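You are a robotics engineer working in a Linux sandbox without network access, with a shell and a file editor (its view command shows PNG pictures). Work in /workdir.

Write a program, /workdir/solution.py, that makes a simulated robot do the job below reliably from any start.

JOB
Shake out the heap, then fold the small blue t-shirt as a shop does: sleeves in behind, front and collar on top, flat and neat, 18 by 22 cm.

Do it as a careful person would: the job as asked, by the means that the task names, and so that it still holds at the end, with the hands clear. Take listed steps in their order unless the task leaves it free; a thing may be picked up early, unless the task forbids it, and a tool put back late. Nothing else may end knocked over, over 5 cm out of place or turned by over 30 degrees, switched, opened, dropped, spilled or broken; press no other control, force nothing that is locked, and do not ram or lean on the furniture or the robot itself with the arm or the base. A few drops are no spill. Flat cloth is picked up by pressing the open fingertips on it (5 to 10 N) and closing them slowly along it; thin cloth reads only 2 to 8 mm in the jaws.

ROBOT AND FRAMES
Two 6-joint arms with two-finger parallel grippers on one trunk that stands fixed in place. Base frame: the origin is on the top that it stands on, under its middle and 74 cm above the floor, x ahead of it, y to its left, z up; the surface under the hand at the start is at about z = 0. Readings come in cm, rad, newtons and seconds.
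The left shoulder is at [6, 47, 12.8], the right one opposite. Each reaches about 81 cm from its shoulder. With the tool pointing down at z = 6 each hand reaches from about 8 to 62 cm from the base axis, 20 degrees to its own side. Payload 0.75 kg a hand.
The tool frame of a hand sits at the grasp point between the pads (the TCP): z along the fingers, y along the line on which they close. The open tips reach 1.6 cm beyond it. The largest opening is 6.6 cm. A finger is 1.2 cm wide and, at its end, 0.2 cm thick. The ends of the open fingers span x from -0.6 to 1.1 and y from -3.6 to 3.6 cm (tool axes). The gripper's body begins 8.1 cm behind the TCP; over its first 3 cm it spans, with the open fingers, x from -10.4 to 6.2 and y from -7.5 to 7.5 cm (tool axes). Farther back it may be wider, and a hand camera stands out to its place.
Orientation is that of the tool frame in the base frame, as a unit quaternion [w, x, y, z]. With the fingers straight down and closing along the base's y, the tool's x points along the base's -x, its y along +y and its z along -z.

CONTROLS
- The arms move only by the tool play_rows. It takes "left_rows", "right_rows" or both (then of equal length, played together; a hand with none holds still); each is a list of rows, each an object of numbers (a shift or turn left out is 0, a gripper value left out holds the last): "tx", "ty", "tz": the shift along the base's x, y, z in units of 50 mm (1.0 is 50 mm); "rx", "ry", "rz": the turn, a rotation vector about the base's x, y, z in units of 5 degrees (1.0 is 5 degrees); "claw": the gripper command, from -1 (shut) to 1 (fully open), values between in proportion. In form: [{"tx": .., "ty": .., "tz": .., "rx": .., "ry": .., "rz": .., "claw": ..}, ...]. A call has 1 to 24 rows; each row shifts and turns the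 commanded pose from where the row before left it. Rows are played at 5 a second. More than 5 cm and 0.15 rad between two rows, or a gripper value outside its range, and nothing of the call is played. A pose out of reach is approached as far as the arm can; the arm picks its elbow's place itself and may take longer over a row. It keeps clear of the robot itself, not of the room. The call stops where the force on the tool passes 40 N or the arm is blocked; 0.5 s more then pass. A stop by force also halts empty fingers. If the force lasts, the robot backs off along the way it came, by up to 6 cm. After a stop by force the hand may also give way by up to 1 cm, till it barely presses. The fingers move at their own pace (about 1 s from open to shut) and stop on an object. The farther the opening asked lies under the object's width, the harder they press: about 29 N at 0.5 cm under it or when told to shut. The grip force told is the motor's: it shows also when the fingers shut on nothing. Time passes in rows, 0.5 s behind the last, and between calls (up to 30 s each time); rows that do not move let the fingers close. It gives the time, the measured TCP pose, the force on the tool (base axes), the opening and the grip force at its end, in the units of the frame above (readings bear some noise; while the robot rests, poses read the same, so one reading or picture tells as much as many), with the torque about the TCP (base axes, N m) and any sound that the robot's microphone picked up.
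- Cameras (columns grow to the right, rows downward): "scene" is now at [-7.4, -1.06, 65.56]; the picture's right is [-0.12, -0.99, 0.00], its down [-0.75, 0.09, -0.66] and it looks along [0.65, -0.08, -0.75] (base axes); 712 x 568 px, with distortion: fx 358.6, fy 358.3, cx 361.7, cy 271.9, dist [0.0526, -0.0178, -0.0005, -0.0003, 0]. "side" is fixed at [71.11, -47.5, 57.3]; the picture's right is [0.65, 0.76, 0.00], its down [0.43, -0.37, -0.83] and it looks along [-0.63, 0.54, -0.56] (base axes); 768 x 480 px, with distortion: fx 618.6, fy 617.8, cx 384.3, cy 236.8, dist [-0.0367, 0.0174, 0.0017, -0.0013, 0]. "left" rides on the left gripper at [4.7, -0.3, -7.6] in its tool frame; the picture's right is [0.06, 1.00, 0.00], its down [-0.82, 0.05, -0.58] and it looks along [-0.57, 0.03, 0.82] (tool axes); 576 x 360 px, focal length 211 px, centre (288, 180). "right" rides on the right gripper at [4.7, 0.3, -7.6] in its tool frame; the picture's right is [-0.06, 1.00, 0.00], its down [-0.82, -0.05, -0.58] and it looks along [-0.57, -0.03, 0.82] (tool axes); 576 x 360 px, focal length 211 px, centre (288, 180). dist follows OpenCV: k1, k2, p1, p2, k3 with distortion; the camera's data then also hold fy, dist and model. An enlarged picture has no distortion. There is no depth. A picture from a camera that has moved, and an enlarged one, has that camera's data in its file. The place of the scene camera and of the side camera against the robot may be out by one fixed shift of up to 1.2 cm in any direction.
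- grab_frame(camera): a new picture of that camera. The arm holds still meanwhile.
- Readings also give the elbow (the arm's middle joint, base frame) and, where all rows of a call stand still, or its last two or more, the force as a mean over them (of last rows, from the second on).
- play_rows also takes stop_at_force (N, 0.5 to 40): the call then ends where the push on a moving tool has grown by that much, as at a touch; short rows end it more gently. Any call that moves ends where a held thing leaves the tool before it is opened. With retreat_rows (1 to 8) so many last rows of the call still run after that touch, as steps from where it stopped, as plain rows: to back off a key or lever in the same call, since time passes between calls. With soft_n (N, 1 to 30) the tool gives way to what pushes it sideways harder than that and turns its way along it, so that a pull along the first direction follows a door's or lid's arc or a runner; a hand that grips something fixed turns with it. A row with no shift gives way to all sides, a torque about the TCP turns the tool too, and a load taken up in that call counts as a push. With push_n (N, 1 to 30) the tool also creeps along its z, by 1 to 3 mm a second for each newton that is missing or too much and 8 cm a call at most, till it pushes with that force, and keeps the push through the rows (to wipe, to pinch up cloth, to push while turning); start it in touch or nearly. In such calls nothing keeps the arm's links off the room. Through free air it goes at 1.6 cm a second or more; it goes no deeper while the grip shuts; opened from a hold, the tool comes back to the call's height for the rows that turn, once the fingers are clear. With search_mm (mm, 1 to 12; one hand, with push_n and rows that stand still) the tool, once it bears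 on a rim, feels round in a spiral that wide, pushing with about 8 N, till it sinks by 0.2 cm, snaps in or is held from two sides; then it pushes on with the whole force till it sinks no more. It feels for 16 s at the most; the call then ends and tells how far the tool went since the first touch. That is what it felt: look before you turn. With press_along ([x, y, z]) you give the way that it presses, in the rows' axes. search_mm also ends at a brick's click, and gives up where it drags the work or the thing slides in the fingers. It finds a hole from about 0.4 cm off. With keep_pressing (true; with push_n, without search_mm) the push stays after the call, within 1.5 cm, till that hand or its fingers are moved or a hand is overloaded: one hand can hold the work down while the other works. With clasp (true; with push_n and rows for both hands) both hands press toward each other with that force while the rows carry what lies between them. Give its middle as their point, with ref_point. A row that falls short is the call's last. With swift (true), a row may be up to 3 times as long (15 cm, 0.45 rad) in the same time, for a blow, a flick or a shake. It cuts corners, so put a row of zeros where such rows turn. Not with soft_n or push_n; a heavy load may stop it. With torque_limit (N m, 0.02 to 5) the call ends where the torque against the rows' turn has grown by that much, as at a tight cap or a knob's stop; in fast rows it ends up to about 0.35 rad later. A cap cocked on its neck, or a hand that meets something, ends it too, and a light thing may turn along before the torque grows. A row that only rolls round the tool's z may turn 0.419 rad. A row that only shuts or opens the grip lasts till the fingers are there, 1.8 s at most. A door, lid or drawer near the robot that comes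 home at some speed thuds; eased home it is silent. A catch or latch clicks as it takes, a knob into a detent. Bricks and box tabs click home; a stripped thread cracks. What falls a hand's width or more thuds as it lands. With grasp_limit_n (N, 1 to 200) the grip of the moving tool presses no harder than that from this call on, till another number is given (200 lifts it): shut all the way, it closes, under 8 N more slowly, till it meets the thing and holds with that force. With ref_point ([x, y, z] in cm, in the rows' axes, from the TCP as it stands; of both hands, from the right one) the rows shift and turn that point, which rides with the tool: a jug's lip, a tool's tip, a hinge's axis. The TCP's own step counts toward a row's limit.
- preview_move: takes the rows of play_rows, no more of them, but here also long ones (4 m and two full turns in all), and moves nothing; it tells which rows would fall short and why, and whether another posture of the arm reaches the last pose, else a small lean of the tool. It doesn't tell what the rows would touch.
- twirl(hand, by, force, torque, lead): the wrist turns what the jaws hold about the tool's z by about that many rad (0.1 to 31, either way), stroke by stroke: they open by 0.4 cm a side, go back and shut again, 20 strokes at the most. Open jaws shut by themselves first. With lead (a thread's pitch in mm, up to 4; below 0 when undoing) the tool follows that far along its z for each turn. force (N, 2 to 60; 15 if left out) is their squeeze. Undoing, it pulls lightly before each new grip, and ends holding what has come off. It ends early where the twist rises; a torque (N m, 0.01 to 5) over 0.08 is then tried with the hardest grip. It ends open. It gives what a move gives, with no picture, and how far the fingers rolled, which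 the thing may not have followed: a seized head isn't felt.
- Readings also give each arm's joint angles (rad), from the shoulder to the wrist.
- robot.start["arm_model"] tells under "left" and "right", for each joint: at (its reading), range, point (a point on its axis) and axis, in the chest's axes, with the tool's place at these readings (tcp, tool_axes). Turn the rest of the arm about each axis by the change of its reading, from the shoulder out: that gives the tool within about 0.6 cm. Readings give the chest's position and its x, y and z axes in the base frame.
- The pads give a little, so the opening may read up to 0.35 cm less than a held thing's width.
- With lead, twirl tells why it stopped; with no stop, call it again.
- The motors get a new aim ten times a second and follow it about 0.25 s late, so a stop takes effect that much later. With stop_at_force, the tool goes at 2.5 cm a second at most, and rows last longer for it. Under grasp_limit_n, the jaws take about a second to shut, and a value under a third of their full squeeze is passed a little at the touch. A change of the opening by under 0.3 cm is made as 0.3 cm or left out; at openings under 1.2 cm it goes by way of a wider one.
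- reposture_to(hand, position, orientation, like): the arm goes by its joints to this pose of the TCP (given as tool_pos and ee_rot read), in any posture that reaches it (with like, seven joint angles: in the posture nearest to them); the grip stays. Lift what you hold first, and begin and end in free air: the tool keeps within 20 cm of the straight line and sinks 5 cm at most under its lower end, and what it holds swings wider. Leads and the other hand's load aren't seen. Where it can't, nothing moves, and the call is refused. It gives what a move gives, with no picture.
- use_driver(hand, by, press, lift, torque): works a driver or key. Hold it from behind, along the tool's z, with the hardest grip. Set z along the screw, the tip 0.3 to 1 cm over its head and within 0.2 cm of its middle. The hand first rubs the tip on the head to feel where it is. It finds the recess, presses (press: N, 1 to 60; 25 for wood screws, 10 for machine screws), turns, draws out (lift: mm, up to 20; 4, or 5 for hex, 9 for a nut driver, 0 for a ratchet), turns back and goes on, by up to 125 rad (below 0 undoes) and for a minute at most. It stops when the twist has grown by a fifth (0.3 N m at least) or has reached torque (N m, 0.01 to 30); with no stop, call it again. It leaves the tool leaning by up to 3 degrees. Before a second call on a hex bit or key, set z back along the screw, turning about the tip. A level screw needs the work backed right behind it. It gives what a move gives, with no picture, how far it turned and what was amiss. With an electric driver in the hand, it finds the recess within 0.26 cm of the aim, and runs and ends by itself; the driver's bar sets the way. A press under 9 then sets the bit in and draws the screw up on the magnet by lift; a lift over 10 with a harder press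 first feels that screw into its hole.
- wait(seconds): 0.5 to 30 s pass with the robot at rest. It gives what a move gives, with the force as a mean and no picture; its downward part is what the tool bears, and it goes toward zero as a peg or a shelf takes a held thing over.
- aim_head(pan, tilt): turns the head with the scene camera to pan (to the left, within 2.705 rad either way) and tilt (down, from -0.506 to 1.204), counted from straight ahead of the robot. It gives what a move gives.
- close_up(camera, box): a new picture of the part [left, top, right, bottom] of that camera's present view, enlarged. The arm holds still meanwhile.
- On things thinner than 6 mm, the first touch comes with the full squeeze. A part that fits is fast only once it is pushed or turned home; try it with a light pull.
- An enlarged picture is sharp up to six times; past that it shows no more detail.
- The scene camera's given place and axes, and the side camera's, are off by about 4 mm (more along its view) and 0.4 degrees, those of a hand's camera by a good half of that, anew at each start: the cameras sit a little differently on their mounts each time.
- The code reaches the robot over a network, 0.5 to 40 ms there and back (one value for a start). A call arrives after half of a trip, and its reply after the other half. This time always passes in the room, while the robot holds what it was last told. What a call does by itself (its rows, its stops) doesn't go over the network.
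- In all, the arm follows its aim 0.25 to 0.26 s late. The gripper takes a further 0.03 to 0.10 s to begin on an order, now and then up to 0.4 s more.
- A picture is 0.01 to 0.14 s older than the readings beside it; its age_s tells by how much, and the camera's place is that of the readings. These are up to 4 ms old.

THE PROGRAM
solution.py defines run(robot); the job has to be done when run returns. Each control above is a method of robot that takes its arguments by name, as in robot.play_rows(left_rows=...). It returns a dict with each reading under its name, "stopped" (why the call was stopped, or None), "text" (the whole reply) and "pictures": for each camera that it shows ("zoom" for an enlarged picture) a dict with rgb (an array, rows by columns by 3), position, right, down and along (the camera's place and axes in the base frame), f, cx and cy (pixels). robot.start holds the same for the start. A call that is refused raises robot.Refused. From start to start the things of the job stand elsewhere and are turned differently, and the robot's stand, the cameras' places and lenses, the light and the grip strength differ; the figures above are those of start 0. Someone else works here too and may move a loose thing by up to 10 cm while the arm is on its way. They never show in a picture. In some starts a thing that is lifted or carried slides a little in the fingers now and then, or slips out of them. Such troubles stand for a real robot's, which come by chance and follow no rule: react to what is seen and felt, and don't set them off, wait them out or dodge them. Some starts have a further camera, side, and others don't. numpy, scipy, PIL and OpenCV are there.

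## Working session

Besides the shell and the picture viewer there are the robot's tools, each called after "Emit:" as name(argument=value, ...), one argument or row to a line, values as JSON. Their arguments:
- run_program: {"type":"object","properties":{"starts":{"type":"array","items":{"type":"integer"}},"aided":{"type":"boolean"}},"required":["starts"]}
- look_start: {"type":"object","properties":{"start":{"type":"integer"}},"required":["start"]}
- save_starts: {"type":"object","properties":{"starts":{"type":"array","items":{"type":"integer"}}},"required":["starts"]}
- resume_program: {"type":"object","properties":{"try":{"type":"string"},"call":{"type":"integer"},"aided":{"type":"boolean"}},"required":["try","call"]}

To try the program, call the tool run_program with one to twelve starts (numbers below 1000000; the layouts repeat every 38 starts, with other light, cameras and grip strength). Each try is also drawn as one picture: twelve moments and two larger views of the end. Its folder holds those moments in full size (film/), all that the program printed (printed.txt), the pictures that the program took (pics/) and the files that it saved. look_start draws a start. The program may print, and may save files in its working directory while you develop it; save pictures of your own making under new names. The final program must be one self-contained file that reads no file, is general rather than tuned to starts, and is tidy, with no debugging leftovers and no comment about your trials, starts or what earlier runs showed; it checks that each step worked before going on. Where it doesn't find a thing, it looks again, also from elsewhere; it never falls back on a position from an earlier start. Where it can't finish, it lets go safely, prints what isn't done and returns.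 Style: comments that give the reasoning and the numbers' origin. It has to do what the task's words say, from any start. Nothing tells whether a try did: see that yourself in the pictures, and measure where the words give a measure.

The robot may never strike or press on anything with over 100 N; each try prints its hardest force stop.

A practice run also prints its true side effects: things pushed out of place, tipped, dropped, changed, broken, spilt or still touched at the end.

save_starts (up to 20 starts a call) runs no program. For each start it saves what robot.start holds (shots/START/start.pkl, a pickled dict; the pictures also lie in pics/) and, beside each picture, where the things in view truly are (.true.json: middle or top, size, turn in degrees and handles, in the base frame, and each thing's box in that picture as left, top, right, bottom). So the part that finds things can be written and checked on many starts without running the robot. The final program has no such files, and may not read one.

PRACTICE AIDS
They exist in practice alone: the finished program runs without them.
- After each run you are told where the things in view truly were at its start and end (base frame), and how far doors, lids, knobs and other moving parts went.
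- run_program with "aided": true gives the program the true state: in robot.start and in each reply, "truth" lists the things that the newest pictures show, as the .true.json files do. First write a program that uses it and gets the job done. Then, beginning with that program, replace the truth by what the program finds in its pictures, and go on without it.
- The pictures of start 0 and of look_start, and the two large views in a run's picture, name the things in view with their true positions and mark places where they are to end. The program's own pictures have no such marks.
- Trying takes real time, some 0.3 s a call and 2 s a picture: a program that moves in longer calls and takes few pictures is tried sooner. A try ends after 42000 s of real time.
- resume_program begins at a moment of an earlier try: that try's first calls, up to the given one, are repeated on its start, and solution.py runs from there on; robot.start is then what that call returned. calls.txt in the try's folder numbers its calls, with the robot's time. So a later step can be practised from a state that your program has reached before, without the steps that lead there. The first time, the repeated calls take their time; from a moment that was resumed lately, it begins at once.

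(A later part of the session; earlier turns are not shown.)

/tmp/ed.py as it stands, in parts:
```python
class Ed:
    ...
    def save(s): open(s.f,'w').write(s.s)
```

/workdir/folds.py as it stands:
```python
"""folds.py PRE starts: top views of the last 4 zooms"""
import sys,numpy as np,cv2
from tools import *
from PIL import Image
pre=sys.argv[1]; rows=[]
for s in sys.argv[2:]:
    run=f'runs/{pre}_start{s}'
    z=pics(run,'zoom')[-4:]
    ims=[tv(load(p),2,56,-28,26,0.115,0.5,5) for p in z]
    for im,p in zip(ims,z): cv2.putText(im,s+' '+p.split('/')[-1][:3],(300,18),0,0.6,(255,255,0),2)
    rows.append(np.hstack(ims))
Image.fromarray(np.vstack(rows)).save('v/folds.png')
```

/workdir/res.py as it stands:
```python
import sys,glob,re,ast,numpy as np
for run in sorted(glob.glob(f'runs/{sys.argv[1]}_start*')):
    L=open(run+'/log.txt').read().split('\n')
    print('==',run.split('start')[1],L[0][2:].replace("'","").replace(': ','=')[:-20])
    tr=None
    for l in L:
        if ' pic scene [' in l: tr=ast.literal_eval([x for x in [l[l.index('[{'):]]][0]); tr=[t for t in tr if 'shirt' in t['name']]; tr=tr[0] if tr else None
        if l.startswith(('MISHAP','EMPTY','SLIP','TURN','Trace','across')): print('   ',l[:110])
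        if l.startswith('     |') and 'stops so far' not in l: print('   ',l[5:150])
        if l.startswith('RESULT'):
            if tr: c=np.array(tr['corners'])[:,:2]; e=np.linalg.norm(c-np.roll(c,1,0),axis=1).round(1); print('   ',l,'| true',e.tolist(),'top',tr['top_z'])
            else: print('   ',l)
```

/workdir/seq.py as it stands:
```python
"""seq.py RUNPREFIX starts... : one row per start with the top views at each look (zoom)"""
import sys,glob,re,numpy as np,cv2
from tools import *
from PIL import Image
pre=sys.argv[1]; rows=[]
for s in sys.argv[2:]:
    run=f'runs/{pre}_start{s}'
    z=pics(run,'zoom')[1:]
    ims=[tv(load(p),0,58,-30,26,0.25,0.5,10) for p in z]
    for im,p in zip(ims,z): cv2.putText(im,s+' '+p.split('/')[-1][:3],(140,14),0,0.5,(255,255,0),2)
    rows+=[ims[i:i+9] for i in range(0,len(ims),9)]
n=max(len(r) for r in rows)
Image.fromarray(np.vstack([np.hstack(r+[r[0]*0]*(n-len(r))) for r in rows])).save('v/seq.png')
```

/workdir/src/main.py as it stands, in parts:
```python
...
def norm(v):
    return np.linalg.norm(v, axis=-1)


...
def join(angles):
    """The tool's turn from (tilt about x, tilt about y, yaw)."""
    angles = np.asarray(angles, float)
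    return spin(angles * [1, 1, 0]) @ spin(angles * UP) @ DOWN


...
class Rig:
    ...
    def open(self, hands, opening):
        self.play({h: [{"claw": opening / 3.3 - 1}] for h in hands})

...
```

```bash
cd /workdir && python3 - <<'E'
s=open('res.py').read()
s=s.replace("""L[0][2:].replace("'","").replace(': ','=')[:-20])""","""' '.join(re.findall(r"'(?:sweep|over|pat|[a-z]*X)': [\\d.]+",re.sub(r"'sides': \\[.*?\\]",'',L[0]))).replace("'",""))""")
s=s.replace("('MISHAP','EMPTY','SLIP','TURN','Trace','across')","('MISHAP','EMPTY','SLIP','TURN','Trace','FLAWS')")
s+="""        if l.startswith('PATTED') and tr: print('    patted top',tr['top_z'])
        if l.startswith('spread?') and ' low 1.0' in l or l.startswith('spread?') and ' low 0.9' in l: print('   ',l[8:130])
        m=re.search(r't=([\\d.]+) rows=\\d+ stop=(?!None)',l)
        if m: print('    STOP',l[:170])
"""
open('res.py','w').write(s)
E
python3 res.py 012 | cut -c1-190
```

```text
== 192 sweep: 0 over: 0.55 pat: 1
    [11.31, 0.55, 0.0] -1.33 width 31.85 length 29.69 low 1.0 high 1.0 sleeves [19.9, 17.89]
    EMPTY ['left']
    RESULT 27.06 20.47 fill 0.86 fish 15.96 post 11.85 | true [17.6, 27.3, 15.3, 23.0] top 4.6
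    patted top 4.2
    patted top 4.1
    patted top 4.1
    FLAWS ['it measures 27.1 by 20.5 cm', 'its outline is not square']
== 193 sweep: 0 over: 0.4 pat: 0
    TURN
    SLIP
    STOP   [73] t=107.0 rows=10 stop=stopped in row 10 (right hand): the force on the tool passed its limit at 44 N (the readings are from after the stop); the commanded pose is n
    | stopped in row 10 (right hand): the force on the tool passed its limit at 44 N (the readings are from after the stop); the commanded pose is no
    STOP   [75] t=109.6 rows=6 stop=stopped in row 3 (left hand): the force on the tool passed its limit at 40 N (the readings are from after the stop); the commanded pose is now 
    | stopped in row 3 (left hand): the force on the tool passed its limit at 40 N (the readings are from after the stop); the commanded pose is now 
    STOP   [78] t=113.7 rows=15 stop=stopped in row 10 (left hand): the arm was blocked; the commanded pose is now the measured one L [42.3, -0.5, 26.8] F[-4.3, -1.6, -3.2] w0.22 
    | stopped in row 10 (left hand): the arm was blocked; the commanded pose is now the measured one
    MISHAP the shirt was moved
    [11.73, -4.45, 0.0] 4.12 width 31.56 length 44.72 low 1.0 high 1.0 sleeves [24.5, 22.62]
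    RESULT 18.08 21.49 fill 0.96 fish 25.48 post 11.12 | true [19.9, 16.6, 20.0, 17.7] top 4.7
    FLAWS []
== 198 sweep: 1 over: 0.55 pat: 0
    STOP   [11] t=11.8 rows=5 stop=stopped in row 5 (left hand): the force on the tool passed its limit at 51 N (the readings are from after the stop); the commanded pose is now t
    | stopped in row 5 (left hand): the force on the tool passed its limit at 51 N (the readings are from after the stop); the commanded pose is now 
    EMPTY ['left']
    STOP   [14] t=18.2 rows=8 stop=stopped in row 8 (left hand): the force on the tool passed its limit at 52 N (the readings are from after the stop); the commanded pose is now t
    | stopped in row 8 (left hand): the force on the tool passed its limit at 52 N (the readings are from after the stop); the commanded pose is now 
    [12.06, 1.18, 0.0] 1.25 width 32.08 length 44.07 low 1.0 high 1.0 sleeves [23.53, 19.23]
    [12.64, 1.57, 0.0] 2.25 width 31.87 length 43.81 low 1.0 high 1.0 sleeves [17.29, 19.06]
    [12.47, 0.79, 0.0] 1.28 width 31.99 length 43.87 low 1.0 high 1.0 sleeves [17.63, 19.44]
    [11.16, 1.04, 0.0] 5.33 width 31.82 length 43.49 low 1.0 high 1.0 sleeves [17.73, 20.26]
== 199 sweep: 1 over: 0.55 pat: 0
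    TURN
    TURN
    TURN
    TURN
    TURN
    TURN
== 203 sweep: 0 over: 0.4 pat: 1
    TURN
    [10.06, -5.21, 0.0] 3.96 width 32.19 length 43.42 low 1.0 high 1.0 sleeves [22.65, 21.11]
    [10.64, -3.26, 0.0] 4.25 width 32.45 length 43.48 low 1.0 high 1.0 sleeves [22.19, 18.39]
    [10.59, -2.31, 0.0] 1.68 width 32.28 length 43.3 low 1.0 high 1.0 sleeves [23.32, 17.99]
    RESULT 19.07 20.69 fill 0.87 fish 34.04 post 7.18 | true [20.1, 20.4, 16.6, 16.2] top 4.9
    patted top 4.7
    patted top 4.1
    patted top 4.1
    FLAWS ['its outline is not square']
== 207 sweep: 1 over: 0.55 pat: 0
    TURN
    [11.85, -0.12, 0.0] 4.45 width 31.09 length 39.67 low 1.0 high 1.0 sleeves [19.61, 20.24]
    [12.0, 0.35, 0.0] 0.35 width 31.79 length 38.07 low 1.0 high 1.0 sleeves [19.64, 20.37]
    [11.14, 6.28, 0.0] -10.26 width 30.88 length 40.55 low 1.0 high 1.0 sleeves [20.46, 19.54]
    [8.93, -3.02, 0.0] -9.11 width 36.08 length 29.55 low 0.99 high 0.34 sleeves [24.34, 21.54]
== 212 sweep: 0 over: 0.4 pat: 1
    STOP   [11] t=10.2 rows=5 stop=stopped in row 5 (right hand): the force on the tool passed its limit at 50 N (the readings are from after the stop); the commanded pose is now 
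    | stopped in row 5 (right hand): the force on the tool passed its limit at 50 N (the readings are from after the stop); the commanded pose is now
    | left hand out of reach, approached as far as the arm can: row 12 (row 12: the arm would meet the robot's body; short by 3.6 cm and 0.017 rad)
    EMPTY ['right', 'left']
    STOP   [79] t=100.6 rows=8 stop=stopped in row 8 (left hand): the force on the tool passed its limit at 40 N (the readings are from after the stop); the commanded pose is now 
    | stopped in row 8 (left hand): the force on the tool passed its limit at 40 N (the readings are from after the stop); the commanded pose is now 
    EMPTY ['right']
    EMPTY ['right']
    SLIP
    MISHAP the shirt is not in the fingers
== 217 sweep: 0 over: 0.55 pat: 1
    TURN
    TURN
    [11.54, 4.48, 0.0] -0.44 width 32.05 length 43.69 low 1.0 high 1.0 sleeves [19.8, 24.64]
    [11.98, 4.57, 0.0] 1.73 width 32.19 length 43.72 low 1.0 high 1.0 sleeves [19.98, 24.78]
    TURN
    TURN
    [9.17, 6.36, 0.0] 0.28 width 28.35 length 34.49 low 0.99 high 0.71 sleeves [14.61, 14.5]
== 219 sweep: 0 over: 0.55 pat: 0
    [10.89, 0.72, 0.0] -1.72 width 31.21 length 41.02 low 1.0 high 1.0 sleeves [20.18, 23.3]
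    [10.16, 0.61, 0.0] -6.66 width 31.28 length 41.54 low 1.0 high 1.0 sleeves [20.73, 21.52]
    [10.96, 0.13, 0.0] -4.71 width 31.67 length 40.27 low 1.0 high 1.0 sleeves [20.93, 21.86]
    RESULT 18.89 21.89 fill 0.96 fish 27.92 post 11.02 | true [18.1, 18.8, 19.4, 18.3] top 4.8
    FLAWS []
== 224 sweep: 1 over: 0.4 pat: 0
    [11.0, -1.04, 0.0] 0.72 width 31.46 length 36.79 low 1.0 high 1.0 sleeves [24.03, 19.79]
    [10.84, -0.88, 0.0] 0.69 width 32.0 length 36.39 low 1.0 high 1.0 sleeves [18.67, 24.33]
    [10.79, 0.08, 0.0] 0.22 width 32.21 length 37.54 low 1.0 high 1.0 sleeves [19.39, 21.41]
    RESULT 18.94 20.4 fill 0.97 fish 32.4 post 10.16 | true [18.9, 20.5, 17.4, 18.7] top 4.2
    FLAWS ['it measures 18.9 by 20.4 cm']
== 227 sweep: 1 over: 0.55 pat: 0
    MISHAP the shirt shows no free end
    EMPTY ['left']
    EMPTY ['left']
    EMPTY ['left']
== 250 sweep: 0 over: 0.4 pat: 1
    EMPTY ['left']
    EMPTY ['left']
    EMPTY ['left']
    | right hand out of reach, approached as far as the arm can: row 3 (row 3: joint 5 at its end (1 is at the shoulder); short by 2.0 cm and 0.07 ra
    MISHAP the shirt is not in sight
    | right hand out of reach, approached as far as the arm can: row 15 (row 15: the arm would meet the robot's body; short by 3.0 cm and 0.07 rad)
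    | right hand out of reach, approached as far as the arm can: row 5 (row 5: the arm would meet the robot's body; short by 0.4 cm and 0.0 rad)
    MISHAP a hand did not get to the cloth
    [3.97, -13.93, 0.0] -34.23 width 32.01 length 19.51 low 0.9 high 0.18 sleeves [26.84, 17.47]
    EMPTY ['right']
    | left hand out of reach, approached as far as the arm can: row 4 (row 4: the arm is stretched; short by 4.6 cm and 0.105 rad)
    MISHAP the shirt is not in sight
    MISHAP the shirt is not in sight
    MISHAP the shirt is not in sight
    MISHAP the shirt is not in sight
    MISHAP the shirt is not in sight
    MISHAP the shirt is not in sight
    MISHAP the shirt is not in sight
    MISHAP the shirt is not in sight
    MISHAP the shirt is not in sight
    MISHAP the shirt is not in sight
    MISHAP the shirt is not in sight
```

```bash
cd /workdir && python3 seq.py 012 199 217 198 207 && for s in 199 217; do echo "--- $s"; grep -E '^(==|hang|TURN|SLIP|EMPTY|MISHAP|table)' runs/012_start$s/log.txt | cut -c1-100; done
```

```text
--- 199
table [(0.0, 85.0), (-46.0, 45.9)]
== tips
hang span 20.02 sag 1.6 length 39.2 aside -1.0 fish 0.0
hang span 34.94 sag 1.0 length 34.4 aside 8.6 fish 0.0
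hang span 39.33 sag 2.0 length 34.4 aside 7.1 fish 0.0
== hem
hang span 29.55 sag -1.4 length 42.4 aside 4.0 fish 0.0
TURN
== hem
hang span 26.38 sag -0.6 length 41.8 aside 1.8 fish 0.0
TURN
== hem
hang span 23.57 sag -0.6 length 41.4 aside 5.7 fish 0.0
TURN
== hem
hang span 25.66 sag -1.2 length 43.0 aside 2.2 fish 0.0
TURN
== hem
hang span 26.8 sag -1.4 length 40.6 aside -9.06 fish 0.0
TURN
== hem
hang span 25.2 sag -1.6 length 44.4 aside 0.9 fish 0.0
TURN
--- 217
table [(0.0, 85.0), (-45.5, 44.5)]
== tips
hang span 20.06 sag 3.0 length 39.2 aside 1.0 fish 0.0
hang span 37.69 sag 4.0 length 32.6 aside 9.5 fish 0.96
hang span 41.27 sag 2.4 length 33.8 aside 7.7 fish 0.0
== hem
hang span 30.19 sag 2.0 length 43.4 aside 20.7 fish 0.0
TURN
== hem
hang span 28.25 sag -0.2 length 44.4 aside 4.5 fish 0.0
TURN
== hem
hang span 28.99 sag 0.8 length 41.8 aside 5.7 fish 8.08
== hem
hang span 29.66 sag -0.2 length 42.8 aside 5.1 fish 18.84
== hem
hang span 30.37 sag 0.4 length 42.4 aside -3.8 fish 0.0
TURN
== hem
hang span 29.23 sag -0.0 length 43.6 aside 2.2 fish 0.0
TURN
```

View /workdir/v/seq.png

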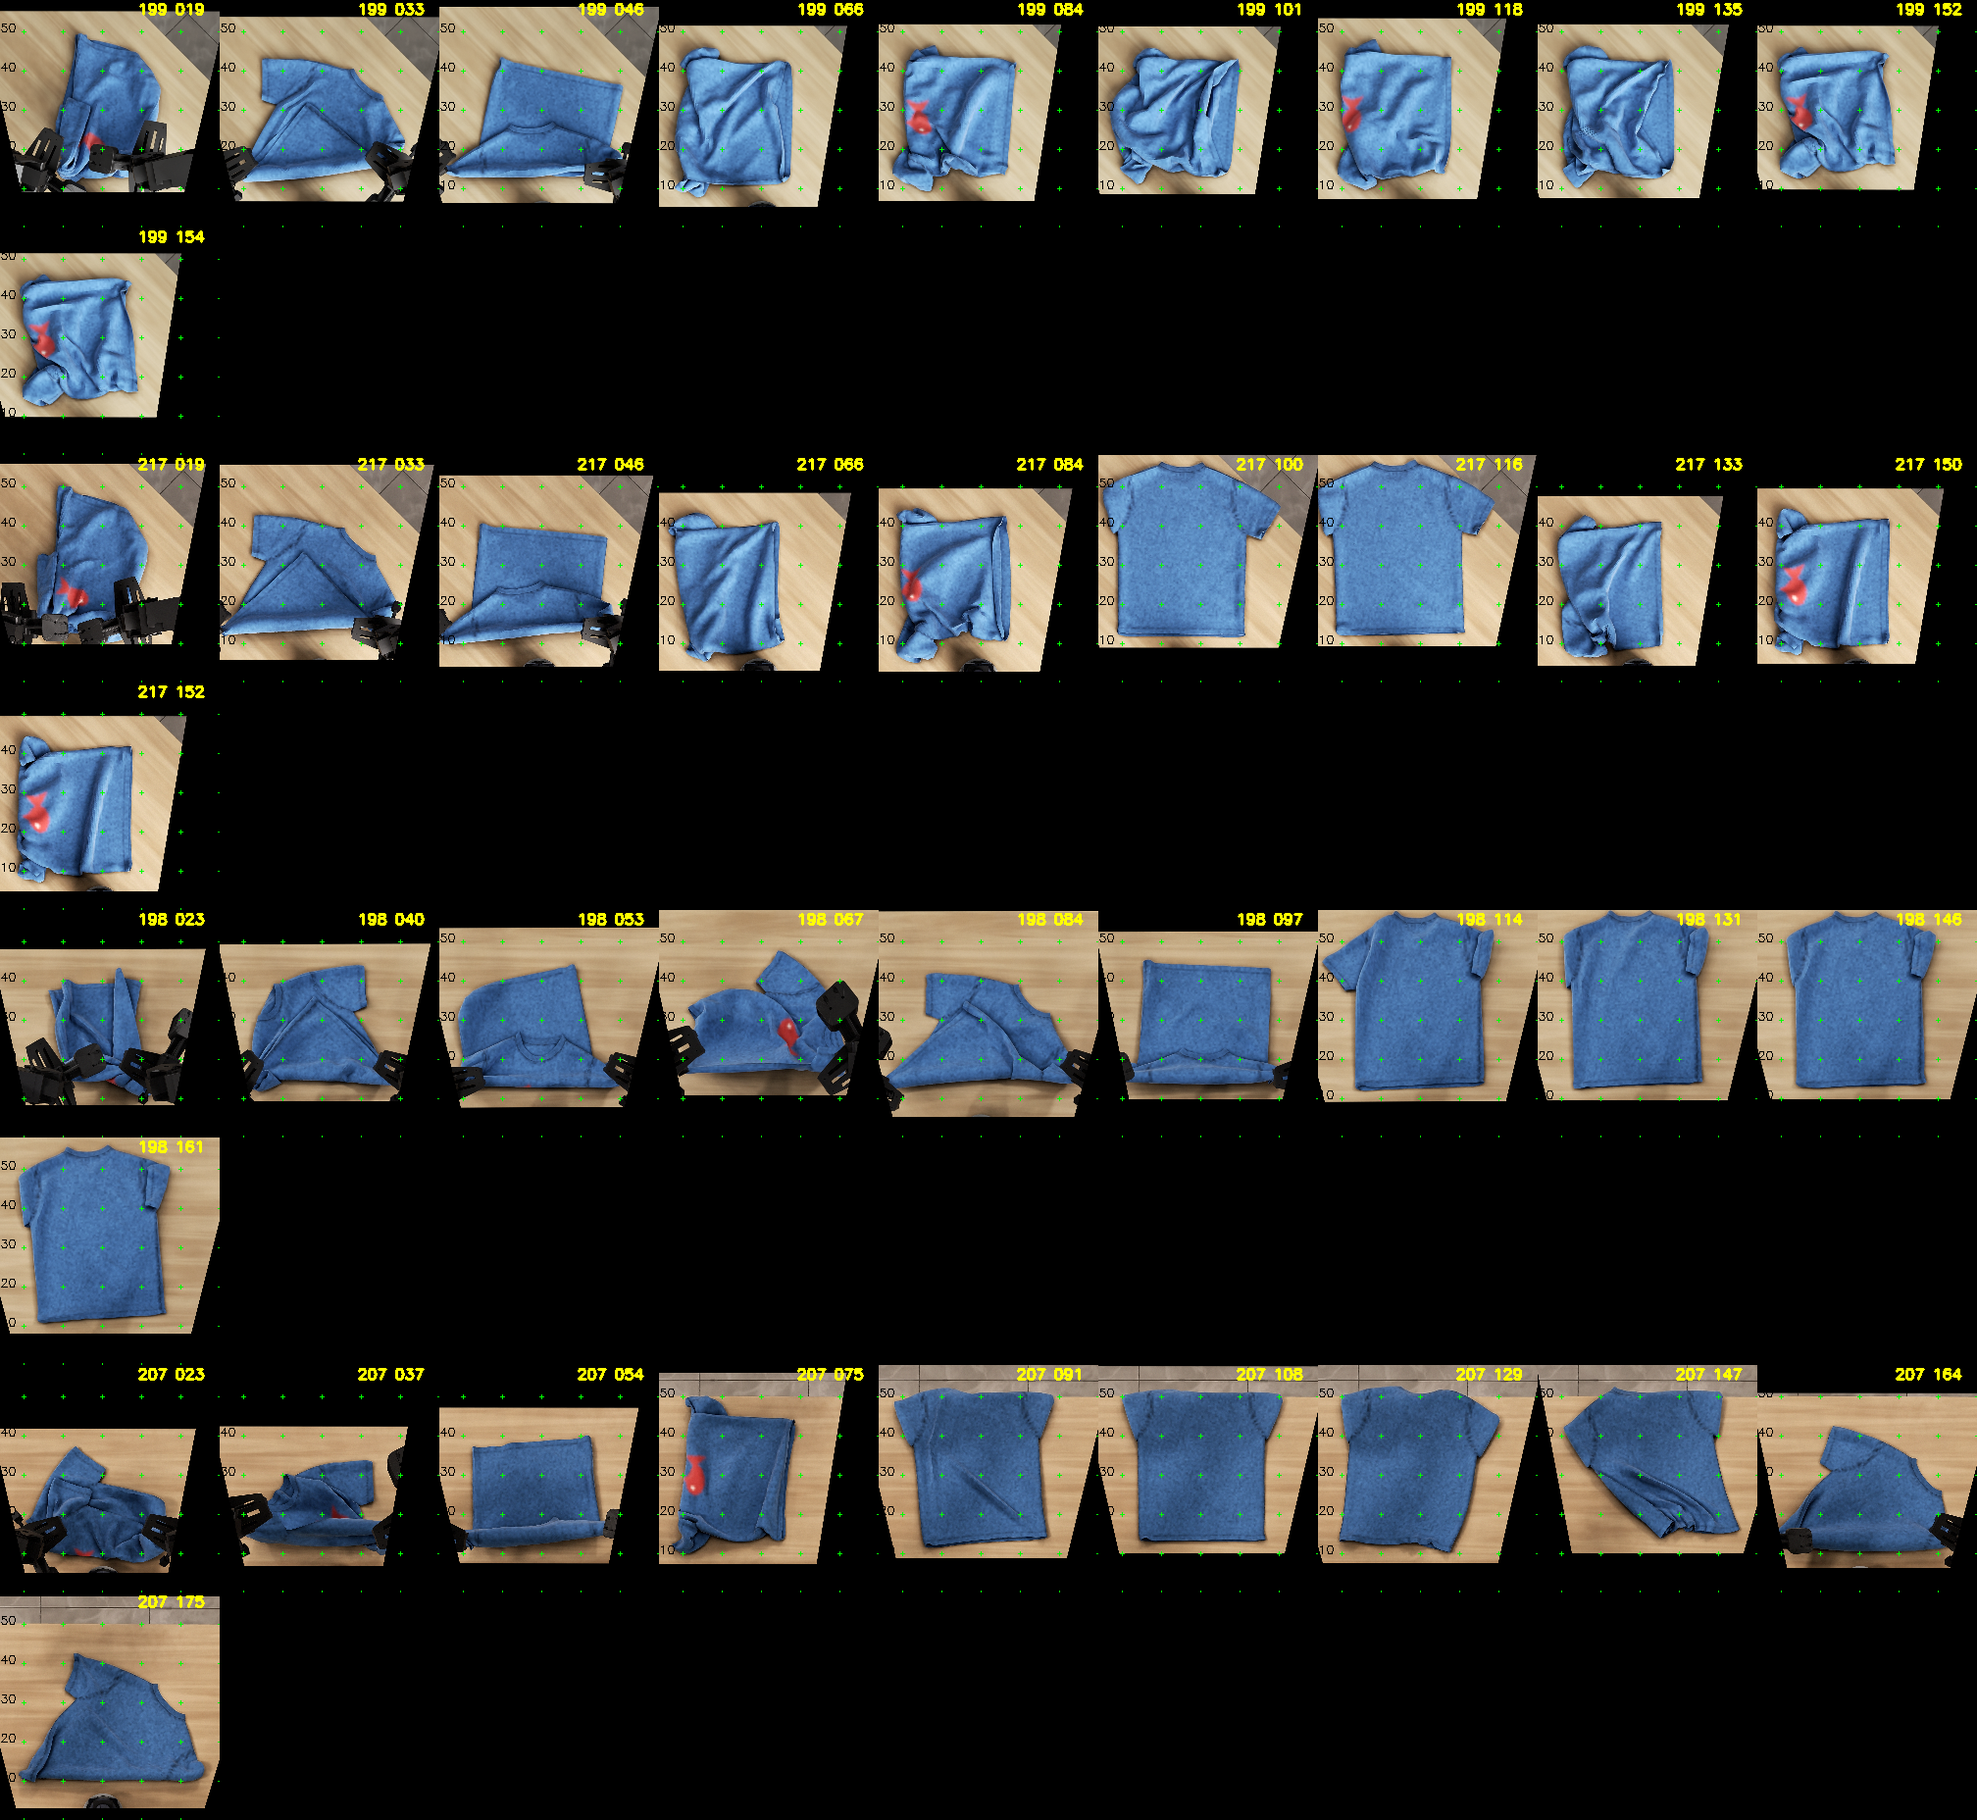

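```bash
cd /workdir && python3 folds.py 012 192 193 203 219 224; cat hang.py
```

```text
"""hang.py RUNPREFIX starts...: the last hanging picture of each hold, with the true landmarks' distance to the hands"""
import sys,glob,re,ast,numpy as np,cv2
from tools import *
from PIL import Image
pre=sys.argv[1]; rows=[]
for s in sys.argv[2:]:
    run=f'runs/{pre}_start{s}'; L=open(run+'/log.txt').read().split('\n'); ims=[]
    for i,l in enumerate(L):
        if l.startswith('hang') and not any(x.startswith('hang') for x in L[i+1:i+5]):
            k=int(re.match(r'  \[(\d+)\]',L[i-1]).group(1)); tr=ast.literal_eval(L[i-1][L[i-1].index('[{'):])[0]
            j=max(j for j in range(i) if 'rows=' in L[j]); tips=[ast.literal_eval(t) for t in re.findall(r'[LR] (\[.*?\])',L[j])]
            ws=re.findall(r' w([\d.]+)',L[j])
            marks=dict(zip(['H1','H2','C1','C2'],tr['own_corners'])); marks['N']=tr['neck']
            txt=[min((round(float(np.linalg.norm(np.array(p)-t))),n) for n,p in marks.items()) for t in tips]
            f=sorted(glob.glob(run+'/pics/*_scene.png'))
            n=sum(' pic scene' in x for x in L[:i])
            f=[p for p in f if not p.endswith('000_scene.png')][n-1]
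            im=np.array(Image.open(f).convert('RGB'))[0:480,110:610]; im=cv2.resize(im,None,fx=0.72,fy=0.72,interpolation=cv2.INTER_AREA)
            cv2.putText(im,f"{s} "+' '.join(f"{n}+{d}({w})" for (d,n),w in zip(txt,ws)),(5,338),0,0.55,(255,255,0),2); ims.append(im)
    rows.append(ims)
n=max(len(r) for r in rows)
Image.fromarray(np.vstack([np.hstack(r+[r[0]*0]*(n-len(r))) for r in rows])).save('v/hang.png')
```

View /workdir/v/folds.png

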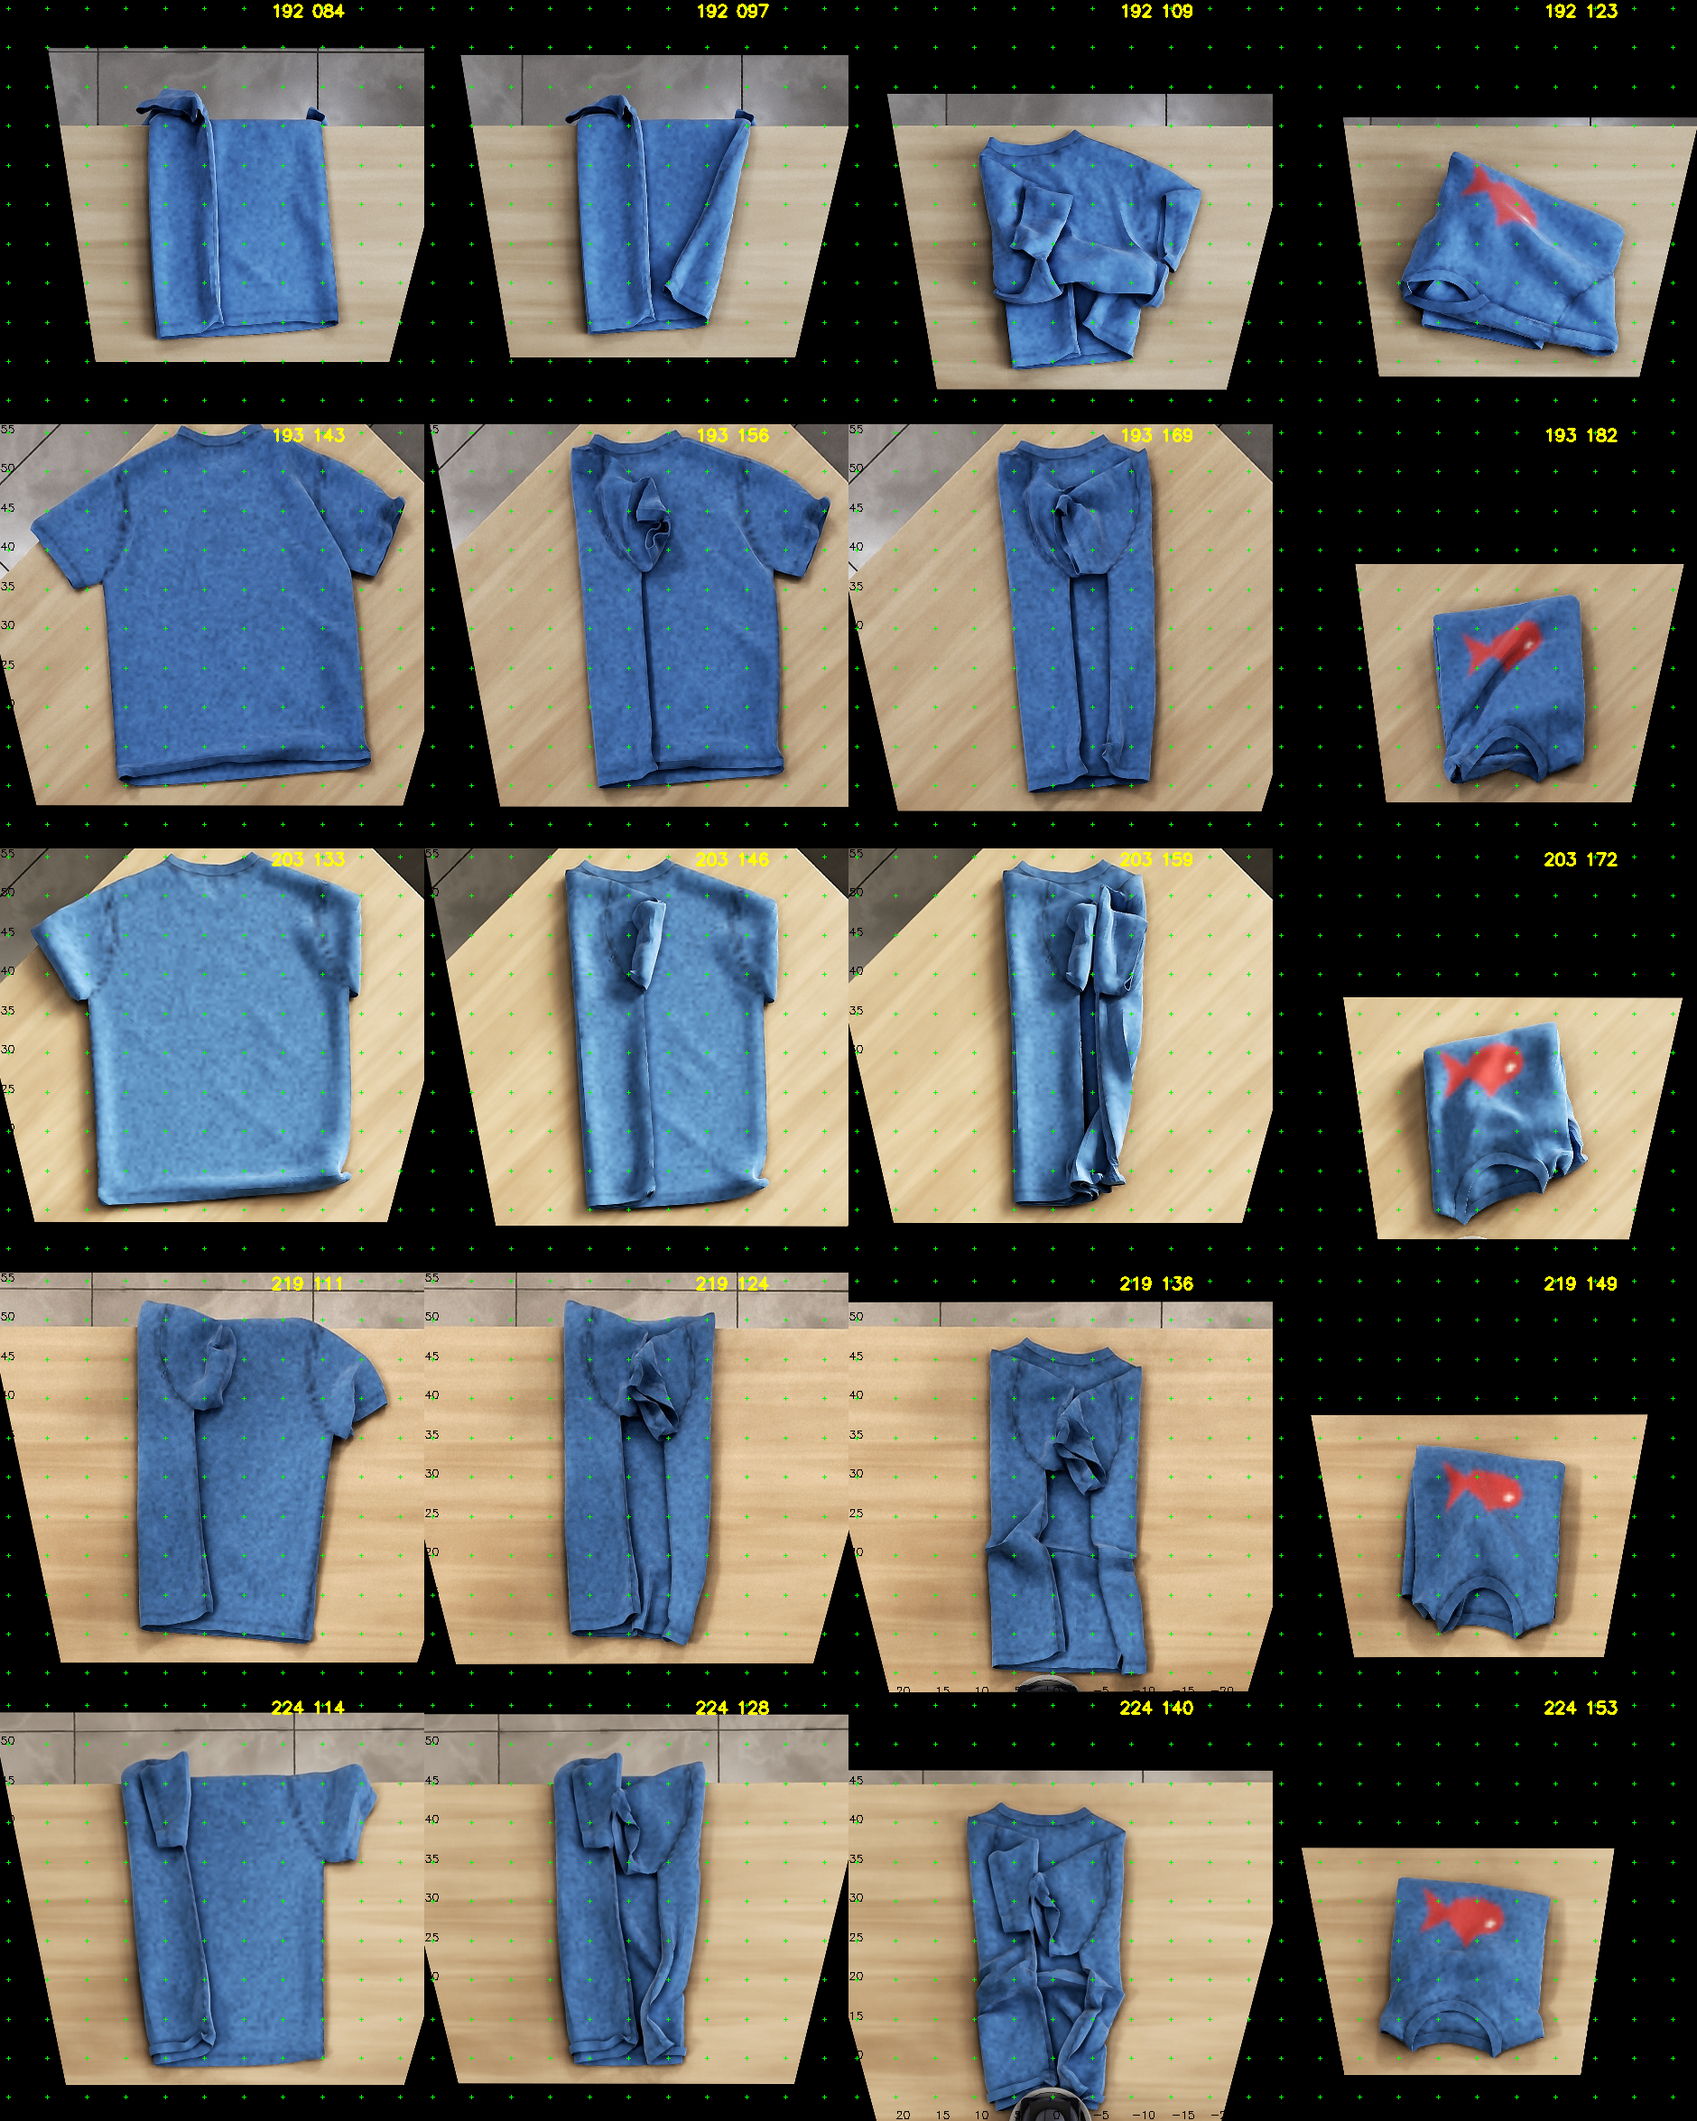

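```bash
cd /workdir && python3 hang.py 012 199 217 && python3 -c "
from PIL import Image
im=Image.open('v/hang.png'); print(im.size); im.crop((1080,0,min(im.size[0],1080+360*5),im.size[1])).save('v/hang.png')"; for s in 198 212; do sed -n '4,26p' runs/012_start$s/log.txt | grep -v 'pic ' | cut -c1-130 | sed 's/(the readings.*//' ; done; grep -n -B14 -A14 'SLIP' runs/012_start193/log.txt | grep -v 'pic ' | sed 's/(the readings[^L]*//' | cut -c1-230
```

```text
(3240, 692)
place [12.0, 0.0, 0.0] 0.0 4.17 bias [0.0, 0.0, 0.0]
table [(0.0, 85.0), (-1.0, 76.1)]
look area 314.12 fish 0.0
spread? [14.14, 16.82, 0.0] 9.27 width 17.62 length 19.04 low 0.55 high 0.0 sleeves [9.68, 12.6]
== tips
pinch {'left': [15.0, 23.8], 'right': [31.8, 13.6]} cost 0.78
  turns {'left': [0.0, -0.0, -13.0], 'right': [29.0, 12.0, 113.0]}
  to [14.95, 23.77, 8.0] [31.8, 13.61, 8.0]
  [6] t=6.5 rows=10 stop=None L [14.9, 23.6, 8.6] F[-0.2, -0.8, 2.6] w5.01 g0.1 R [31.6, 13.2, 8.2] F[0.6, 2.6, 1.3] w5.01 g0.1
tip left [14.95, 23.77, 0.0] -> [13.2, 24.6, 0.0] 0.19
tip right [31.8, 13.61, 0.0] -> [32.0, 14.2, 0.0] 0.12
replan True
  to [15.12, 24.04, 0.7] [30.1, 14.82, 0.7]
  [10] t=10.3 rows=14 stop=None L [14.9, 24.2, 0.7] F[-0.1, 1.1, 1.4] w5.01 g0.1 R [30.3, 14.6, 1.0] F[-1.4, -7.8, 4.8] w4.98 g0.1
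  [11] t=11.8 rows=5 stop=stopped in row 5 (left hand): the force on the tool passed its limit at 51 N 
     | stops so far: 1, the hardest at 51 N
     | stopped in row 5 (left hand): the force on the tool passed its limit at 51 N 
EMPTY ['left']
place [7.04, 14.31, 0.0] 15.0 508.4 bias [0.0, 0.0, 0.0]
table [(0.0, 85.0), (-0.5, 36.6)]
look area 295.24 fish 0.0
spread? [6.54, -20.03, 0.0] -3.25 width 15.58 length 21.31 low 0.53 high 0.47 sleeves [10.2, 10.29]
== tips
pinch {'left': [12.9, -12.1], 'right': [25.6, -24.9]} cost 0.09
  turns {'left': [-8.0, 2.0, -104.0], 'right': [0.0, -0.0, 4.0]}
  to [12.9, -12.14, 8.0] [25.61, -24.95, 8.0]
  [6] t=6.4 rows=10 stop=None L [12.7, -11.9, 7.9] F[0.1, 4.5, 0.5] w5.01 g0.1 R [25.5, -25.1, 8.8] F[1.1, 0.7, 2.4] w5.01 g0.1
tip left [12.9, -12.14, 0.0] -> [12.2, -9.8, 0.0] 0.19
tip right [25.61, -24.95, 0.0] -> [27.0, -25.6, 0.0] 0.21
replan True
  to [11.47, -11.66, 0.7] [25.02, -25.91, 0.7]
  [10] t=8.5 rows=6 stop=None L [11.6, -11.8, 1.0] F[0.9, -2.2, 1.6] w5.01 g0.0 R [25.1, -25.9, 0.7] F[-0.6, -0.2, 2.2] w5.01 g0.0
  [11] t=10.2 rows=5 stop=stopped in row 5 (right hand): the force on the tool passed its limit at 50 N 
     | stops so far: 1, the hardest at 50 N
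     | stopped in row 5 (right hand): the force on the tool passed its limit at 50 N 
  to [26.56, 30.31, 47.0] [31.95, 10.21, 47.0]
119-pinch {'right': [39.6, 6.0], 'left': [11.6, 5.2]} cost 0.49
120-  turns {'right': [5.0, -19.0, 195.0], 'left': [0.0, -0.0, 0.0]}
121-  to [39.19, 5.95, 4.0] [11.6, 5.2, 4.0]
122-  [66] t=96.7 rows=16 stop=None R [39.2, 5.2, 4.1] F[1.0, 1.3, 1.4] w3.26 g0.2 L [11.1, 5.6, 4.7] F[0.5, -1.6, 1.1] w3.31 g0.1
125-realign right [39.6, 6.0, 0.0] [0.4, 0.4, 0.0] 0.91
127-realign left [11.6, 5.2, 0.0] [0.2, 0.4, 0.0] 0.92
128-  to [39.59, 6.35, 0.7] [11.8, 5.6, 0.7]
129-  [70] t=98.0 rows=3 stop=None R [39.5, 6.4, 0.7] F[1.7, 0.7, 0.8] w3.26 g0.1 L [11.8, 5.6, 0.6] F[-0.8, -0.2, 2.1] w3.31 g0.0
130-  [71] t=100.0 rows=5 stop=None R [40.0, 6.4, 0.5] F[-0.1, -4.4, 8.6] w0.14 g31.3 L [11.9, 5.2, 0.2] F[0.1, -1.6, 11.0] w0.23 g31.3
131-  to [30.98, 10.7, 47.0] [32.45, -17.39, 47.0]
132-  [72] t=104.2 rows=16 stop=None L [31.1, 10.8, 46.2] F[-1.4, 3.8, -6.3] w0.22 g31.1 R [32.2, -17.1, 46.5] F[-0.9, -4.2, -4.6] w0.05 g31.1
133:SLIP
134-  to [27.0, -35.0, 19.0]
135-  [73] t=107.0 rows=10 stop=stopped in row 10 (right hand): the force on the tool passed its limit at 44 N 
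136-     | stops so far: 1, the hardest at 44 N
137-     | stopped in row 10 (right hand): the force on the tool passed its limit at 44 N 
138-  to [27.0, -35.0, 19.0]
139-  [74] t=108.6 rows=5 stop=None R [26.7, -33.2, 20.2] F[0.1, 29.6, 18.3] w0.0 g31.1
140-     | stops so far: 1, the hardest at 44 N
141-  to [31.46, 1.65, 53.0]
142-  [75] t=109.6 rows=6 stop=stopped in row 3 (left hand): the force on the tool passed its limit at 40 N L [27.6, 2.9, 38.2] F[-1.7, -8.1, -15.3] w0.22 g30.9
143-     | stops so far: 2, the hardest at 44 N
144-     | stopped in row 3 (left hand): the force on the tool passed its limit at 40 N 
146-hang span 0.0 sag 7.6 length 39.6 aside -11.65 fish 27.64
147-  to [13.48, 0.71, 6.72]
```

View /workdir/v/hang.png

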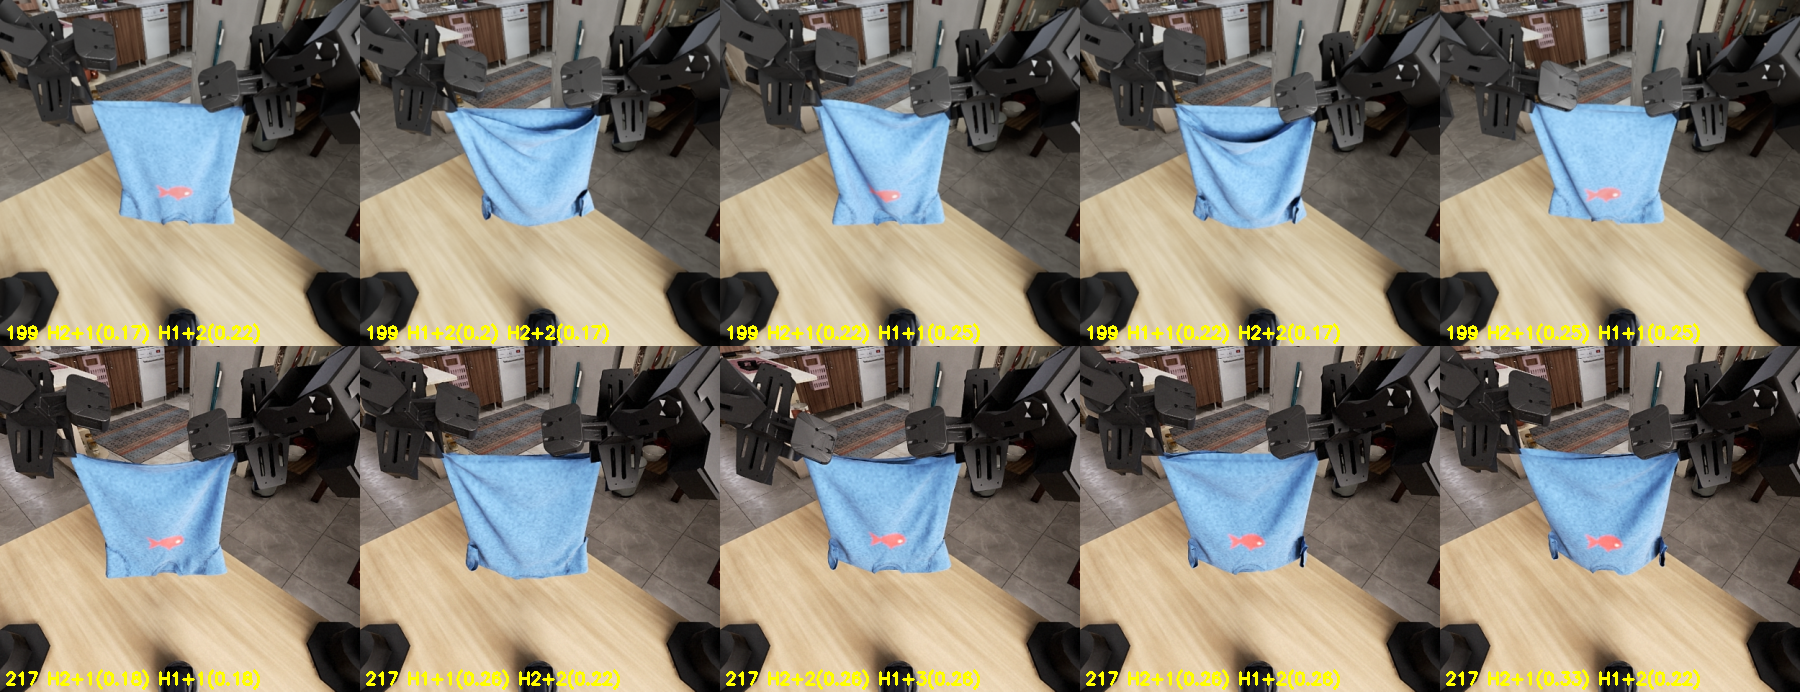

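```bash
cd /workdir && for s in 198 212 193; do grep -h 'rows=.*stop=stopped' runs/012_start$s/log.txt | sed 's/(the readings[^;]*;//; s/the force on the tool passed its limit//; s/the commanded pose is now the measured one//' | cut -c1-330; done; sed -n '27,36p' runs/012_start198/log.txt | grep -v 'pic \|  |' | cut -c1-150; grep -n -B8 '\[79\]' runs/012_start212/log.txt | grep -v 'pic \|  |'| cut -c1-170; echo; sed -n '147,156p' runs/012_start193/log.txt | grep -v 'pic \|  |' | cut -c1-170; grep -h 'rows=5 stop=None' runs/01[012]_start*/log.txt | python3 -c "
import sys,re,ast,numpy as np
R=[]
for l in sys.stdin:
    for h,p,f,w,g in re.findall(r'([LR]) (\[.*?\]) F(\[.*?\]) w([\d.]+) g([\d.]+)',l):
        p,f=ast.literal_eval(p),ast.literal_eval(f)
        if p[2]<1.5 and float(g)>10: R.append((np.hypot(p[0]-6,p[1]-(47 if h=='L' else -47)),np.linalg.norm(f),f[2]))
R=np.array(R)
for a in range(15,75,8):
    m=(R[:,0]>=a)&(R[:,0]<a+8); print(a,m.sum(),np.percentile(R[m,1],[10,50,90,100]).round(0) if m.any() else '')
"
```

```text
  [11] t=11.8 rows=5 stop=stopped in row 5 (left hand):  at 51 N   L [15.3, 24.7, 0.3] F[-1.8, 8.7, 13.4] w2.55 g2.3 R [30.2, 14.7, 1.0] F[-0.1, -3.2, 3.4] w2.1 g2.4
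  [14] t=18.2 rows=8 stop=stopped in row 8 (left hand):  at 52 N   L [15.9, 24.7, 0.3] F[-1.3, 2.6, 3.9] w0.39 g18.2
  [11] t=10.2 rows=5 stop=stopped in row 5 (right hand):  at 50 N   L [11.0, -12.0, 0.3] F[-0.9, 5.8, -0.5] w1.01 g0.2 R [25.2, -27.2, -0.0] F[0.0, -19.5, 28.1] w1.91 g10.0
  [79] t=100.6 rows=8 stop=stopped in row 8 (left hand):  at 40 N   R [21.9, 13.1, -0.5] F[-0.6, -0.4, 1.2] w0.0 g25.8 L [16.9, 33.5, 0.1] F[1.7, 0.8, 0.2] w1.5 g0.1
  [73] t=107.0 rows=10 stop=stopped in row 10 (right hand):  at 44 N   R [26.2, -29.8, 22.5] F[0.0, 14.4, 6.8] w0.0 g30.8
  [75] t=109.6 rows=6 stop=stopped in row 3 (left hand):  at 40 N   L [27.6, 2.9, 38.2] F[-1.7, -8.1, -15.3] w0.22 g30.9
  [78] t=113.7 rows=15 stop=stopped in row 10 (left hand): the arm was blocked;  L [42.3, -0.5, 26.8] F[-4.3, -1.6, -3.2] w0.22 g31.2
  to [15.29, 24.74, 4.31]
  [12] t=13.2 rows=4 stop=None L [15.2, 24.0, 4.6] F[-0.1, 0.2, 2.4] w5.63 g0.1
  to [15.79, 23.84, 0.7]
  [13] t=15.2 rows=7 stop=None L [15.6, 24.5, 0.5] F[-0.9, 3.0, 0.9] w5.63 g0.0
  [14] t=18.2 rows=8 stop=stopped in row 8 (left hand): the force on the tool passed its limit at 52 N (the readings are from after the stop); the com
  to [40.0, 8.75, 47.0] [40.0, -8.75, 47.0]
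173-EMPTY ['right', 'left']
174-  to [23.15, 12.7, 3.46] [17.74, 34.39, 4.06]
175-  [77] t=96.2 rows=5 stop=None R [23.0, 12.5, 2.3] F[-3.1, -8.4, 0.3] w3.8 g0.1 L [18.1, 34.2, 4.4] F[-0.5, 0.7, 2.4] w3.8 g0.0
177-  to [22.3, 12.89, 0.7] [17.49, 33.72, 0.7]
178-  [78] t=98.2 rows=7 stop=None R [22.5, 12.8, 0.5] F[1.8, 5.3, 0.6] w3.8 g0.1 L [17.1, 34.0, 0.4] F[-1.6, 3.1, 0.3] w3.8 g0.1
180:  [79] t=100.6 rows=8 stop=stopped in row 8 (left hand): the force on the tool passed its limit at 40 N (the readings are from after the stop); the commanded pose is 

  to [13.48, 0.71, 6.72]
  [78] t=113.7 rows=15 stop=stopped in row 10 (left hand): the arm was blocked; the commanded pose is now the measured one L [42.3, -0.5, 26.8] F[-4.3, -1.6, -3.2] w0.22 
place [11.75, -4.39, 0.0] 3.0 8.06 bias [0.68, 0.3, 0.0]
look area 1195.96 fish 11.28
regrasp [(68.1, 'right', [61.0, -2.0]), (43.9, 'right', [49.0, -2.0]), (37.0, 'right', [39.0, 2.0]), (35.2, 'right', [28.0, -19.0]), (30.6, 'right', [33.0, -0.0])]
  [81] t=115.1 rows=1 stop=None R [26.8, -32.6, 20.3] F[-0.6, 0.7, 0.4] w3.01 g0.1
15 6 [ 5.  8. 11. 12.]
23 17 [ 6.  8. 10. 12.]
31 42 [ 5.  8. 11. 12.]
39 78 [ 7.  8. 11. 14.]
47 83 [ 6.  9. 11. 14.]
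55 90 [ 7.  9. 12. 15.]
63 37 [ 8.  9. 11. 13.]
71 1 [9. 9. 9. 9.]
```

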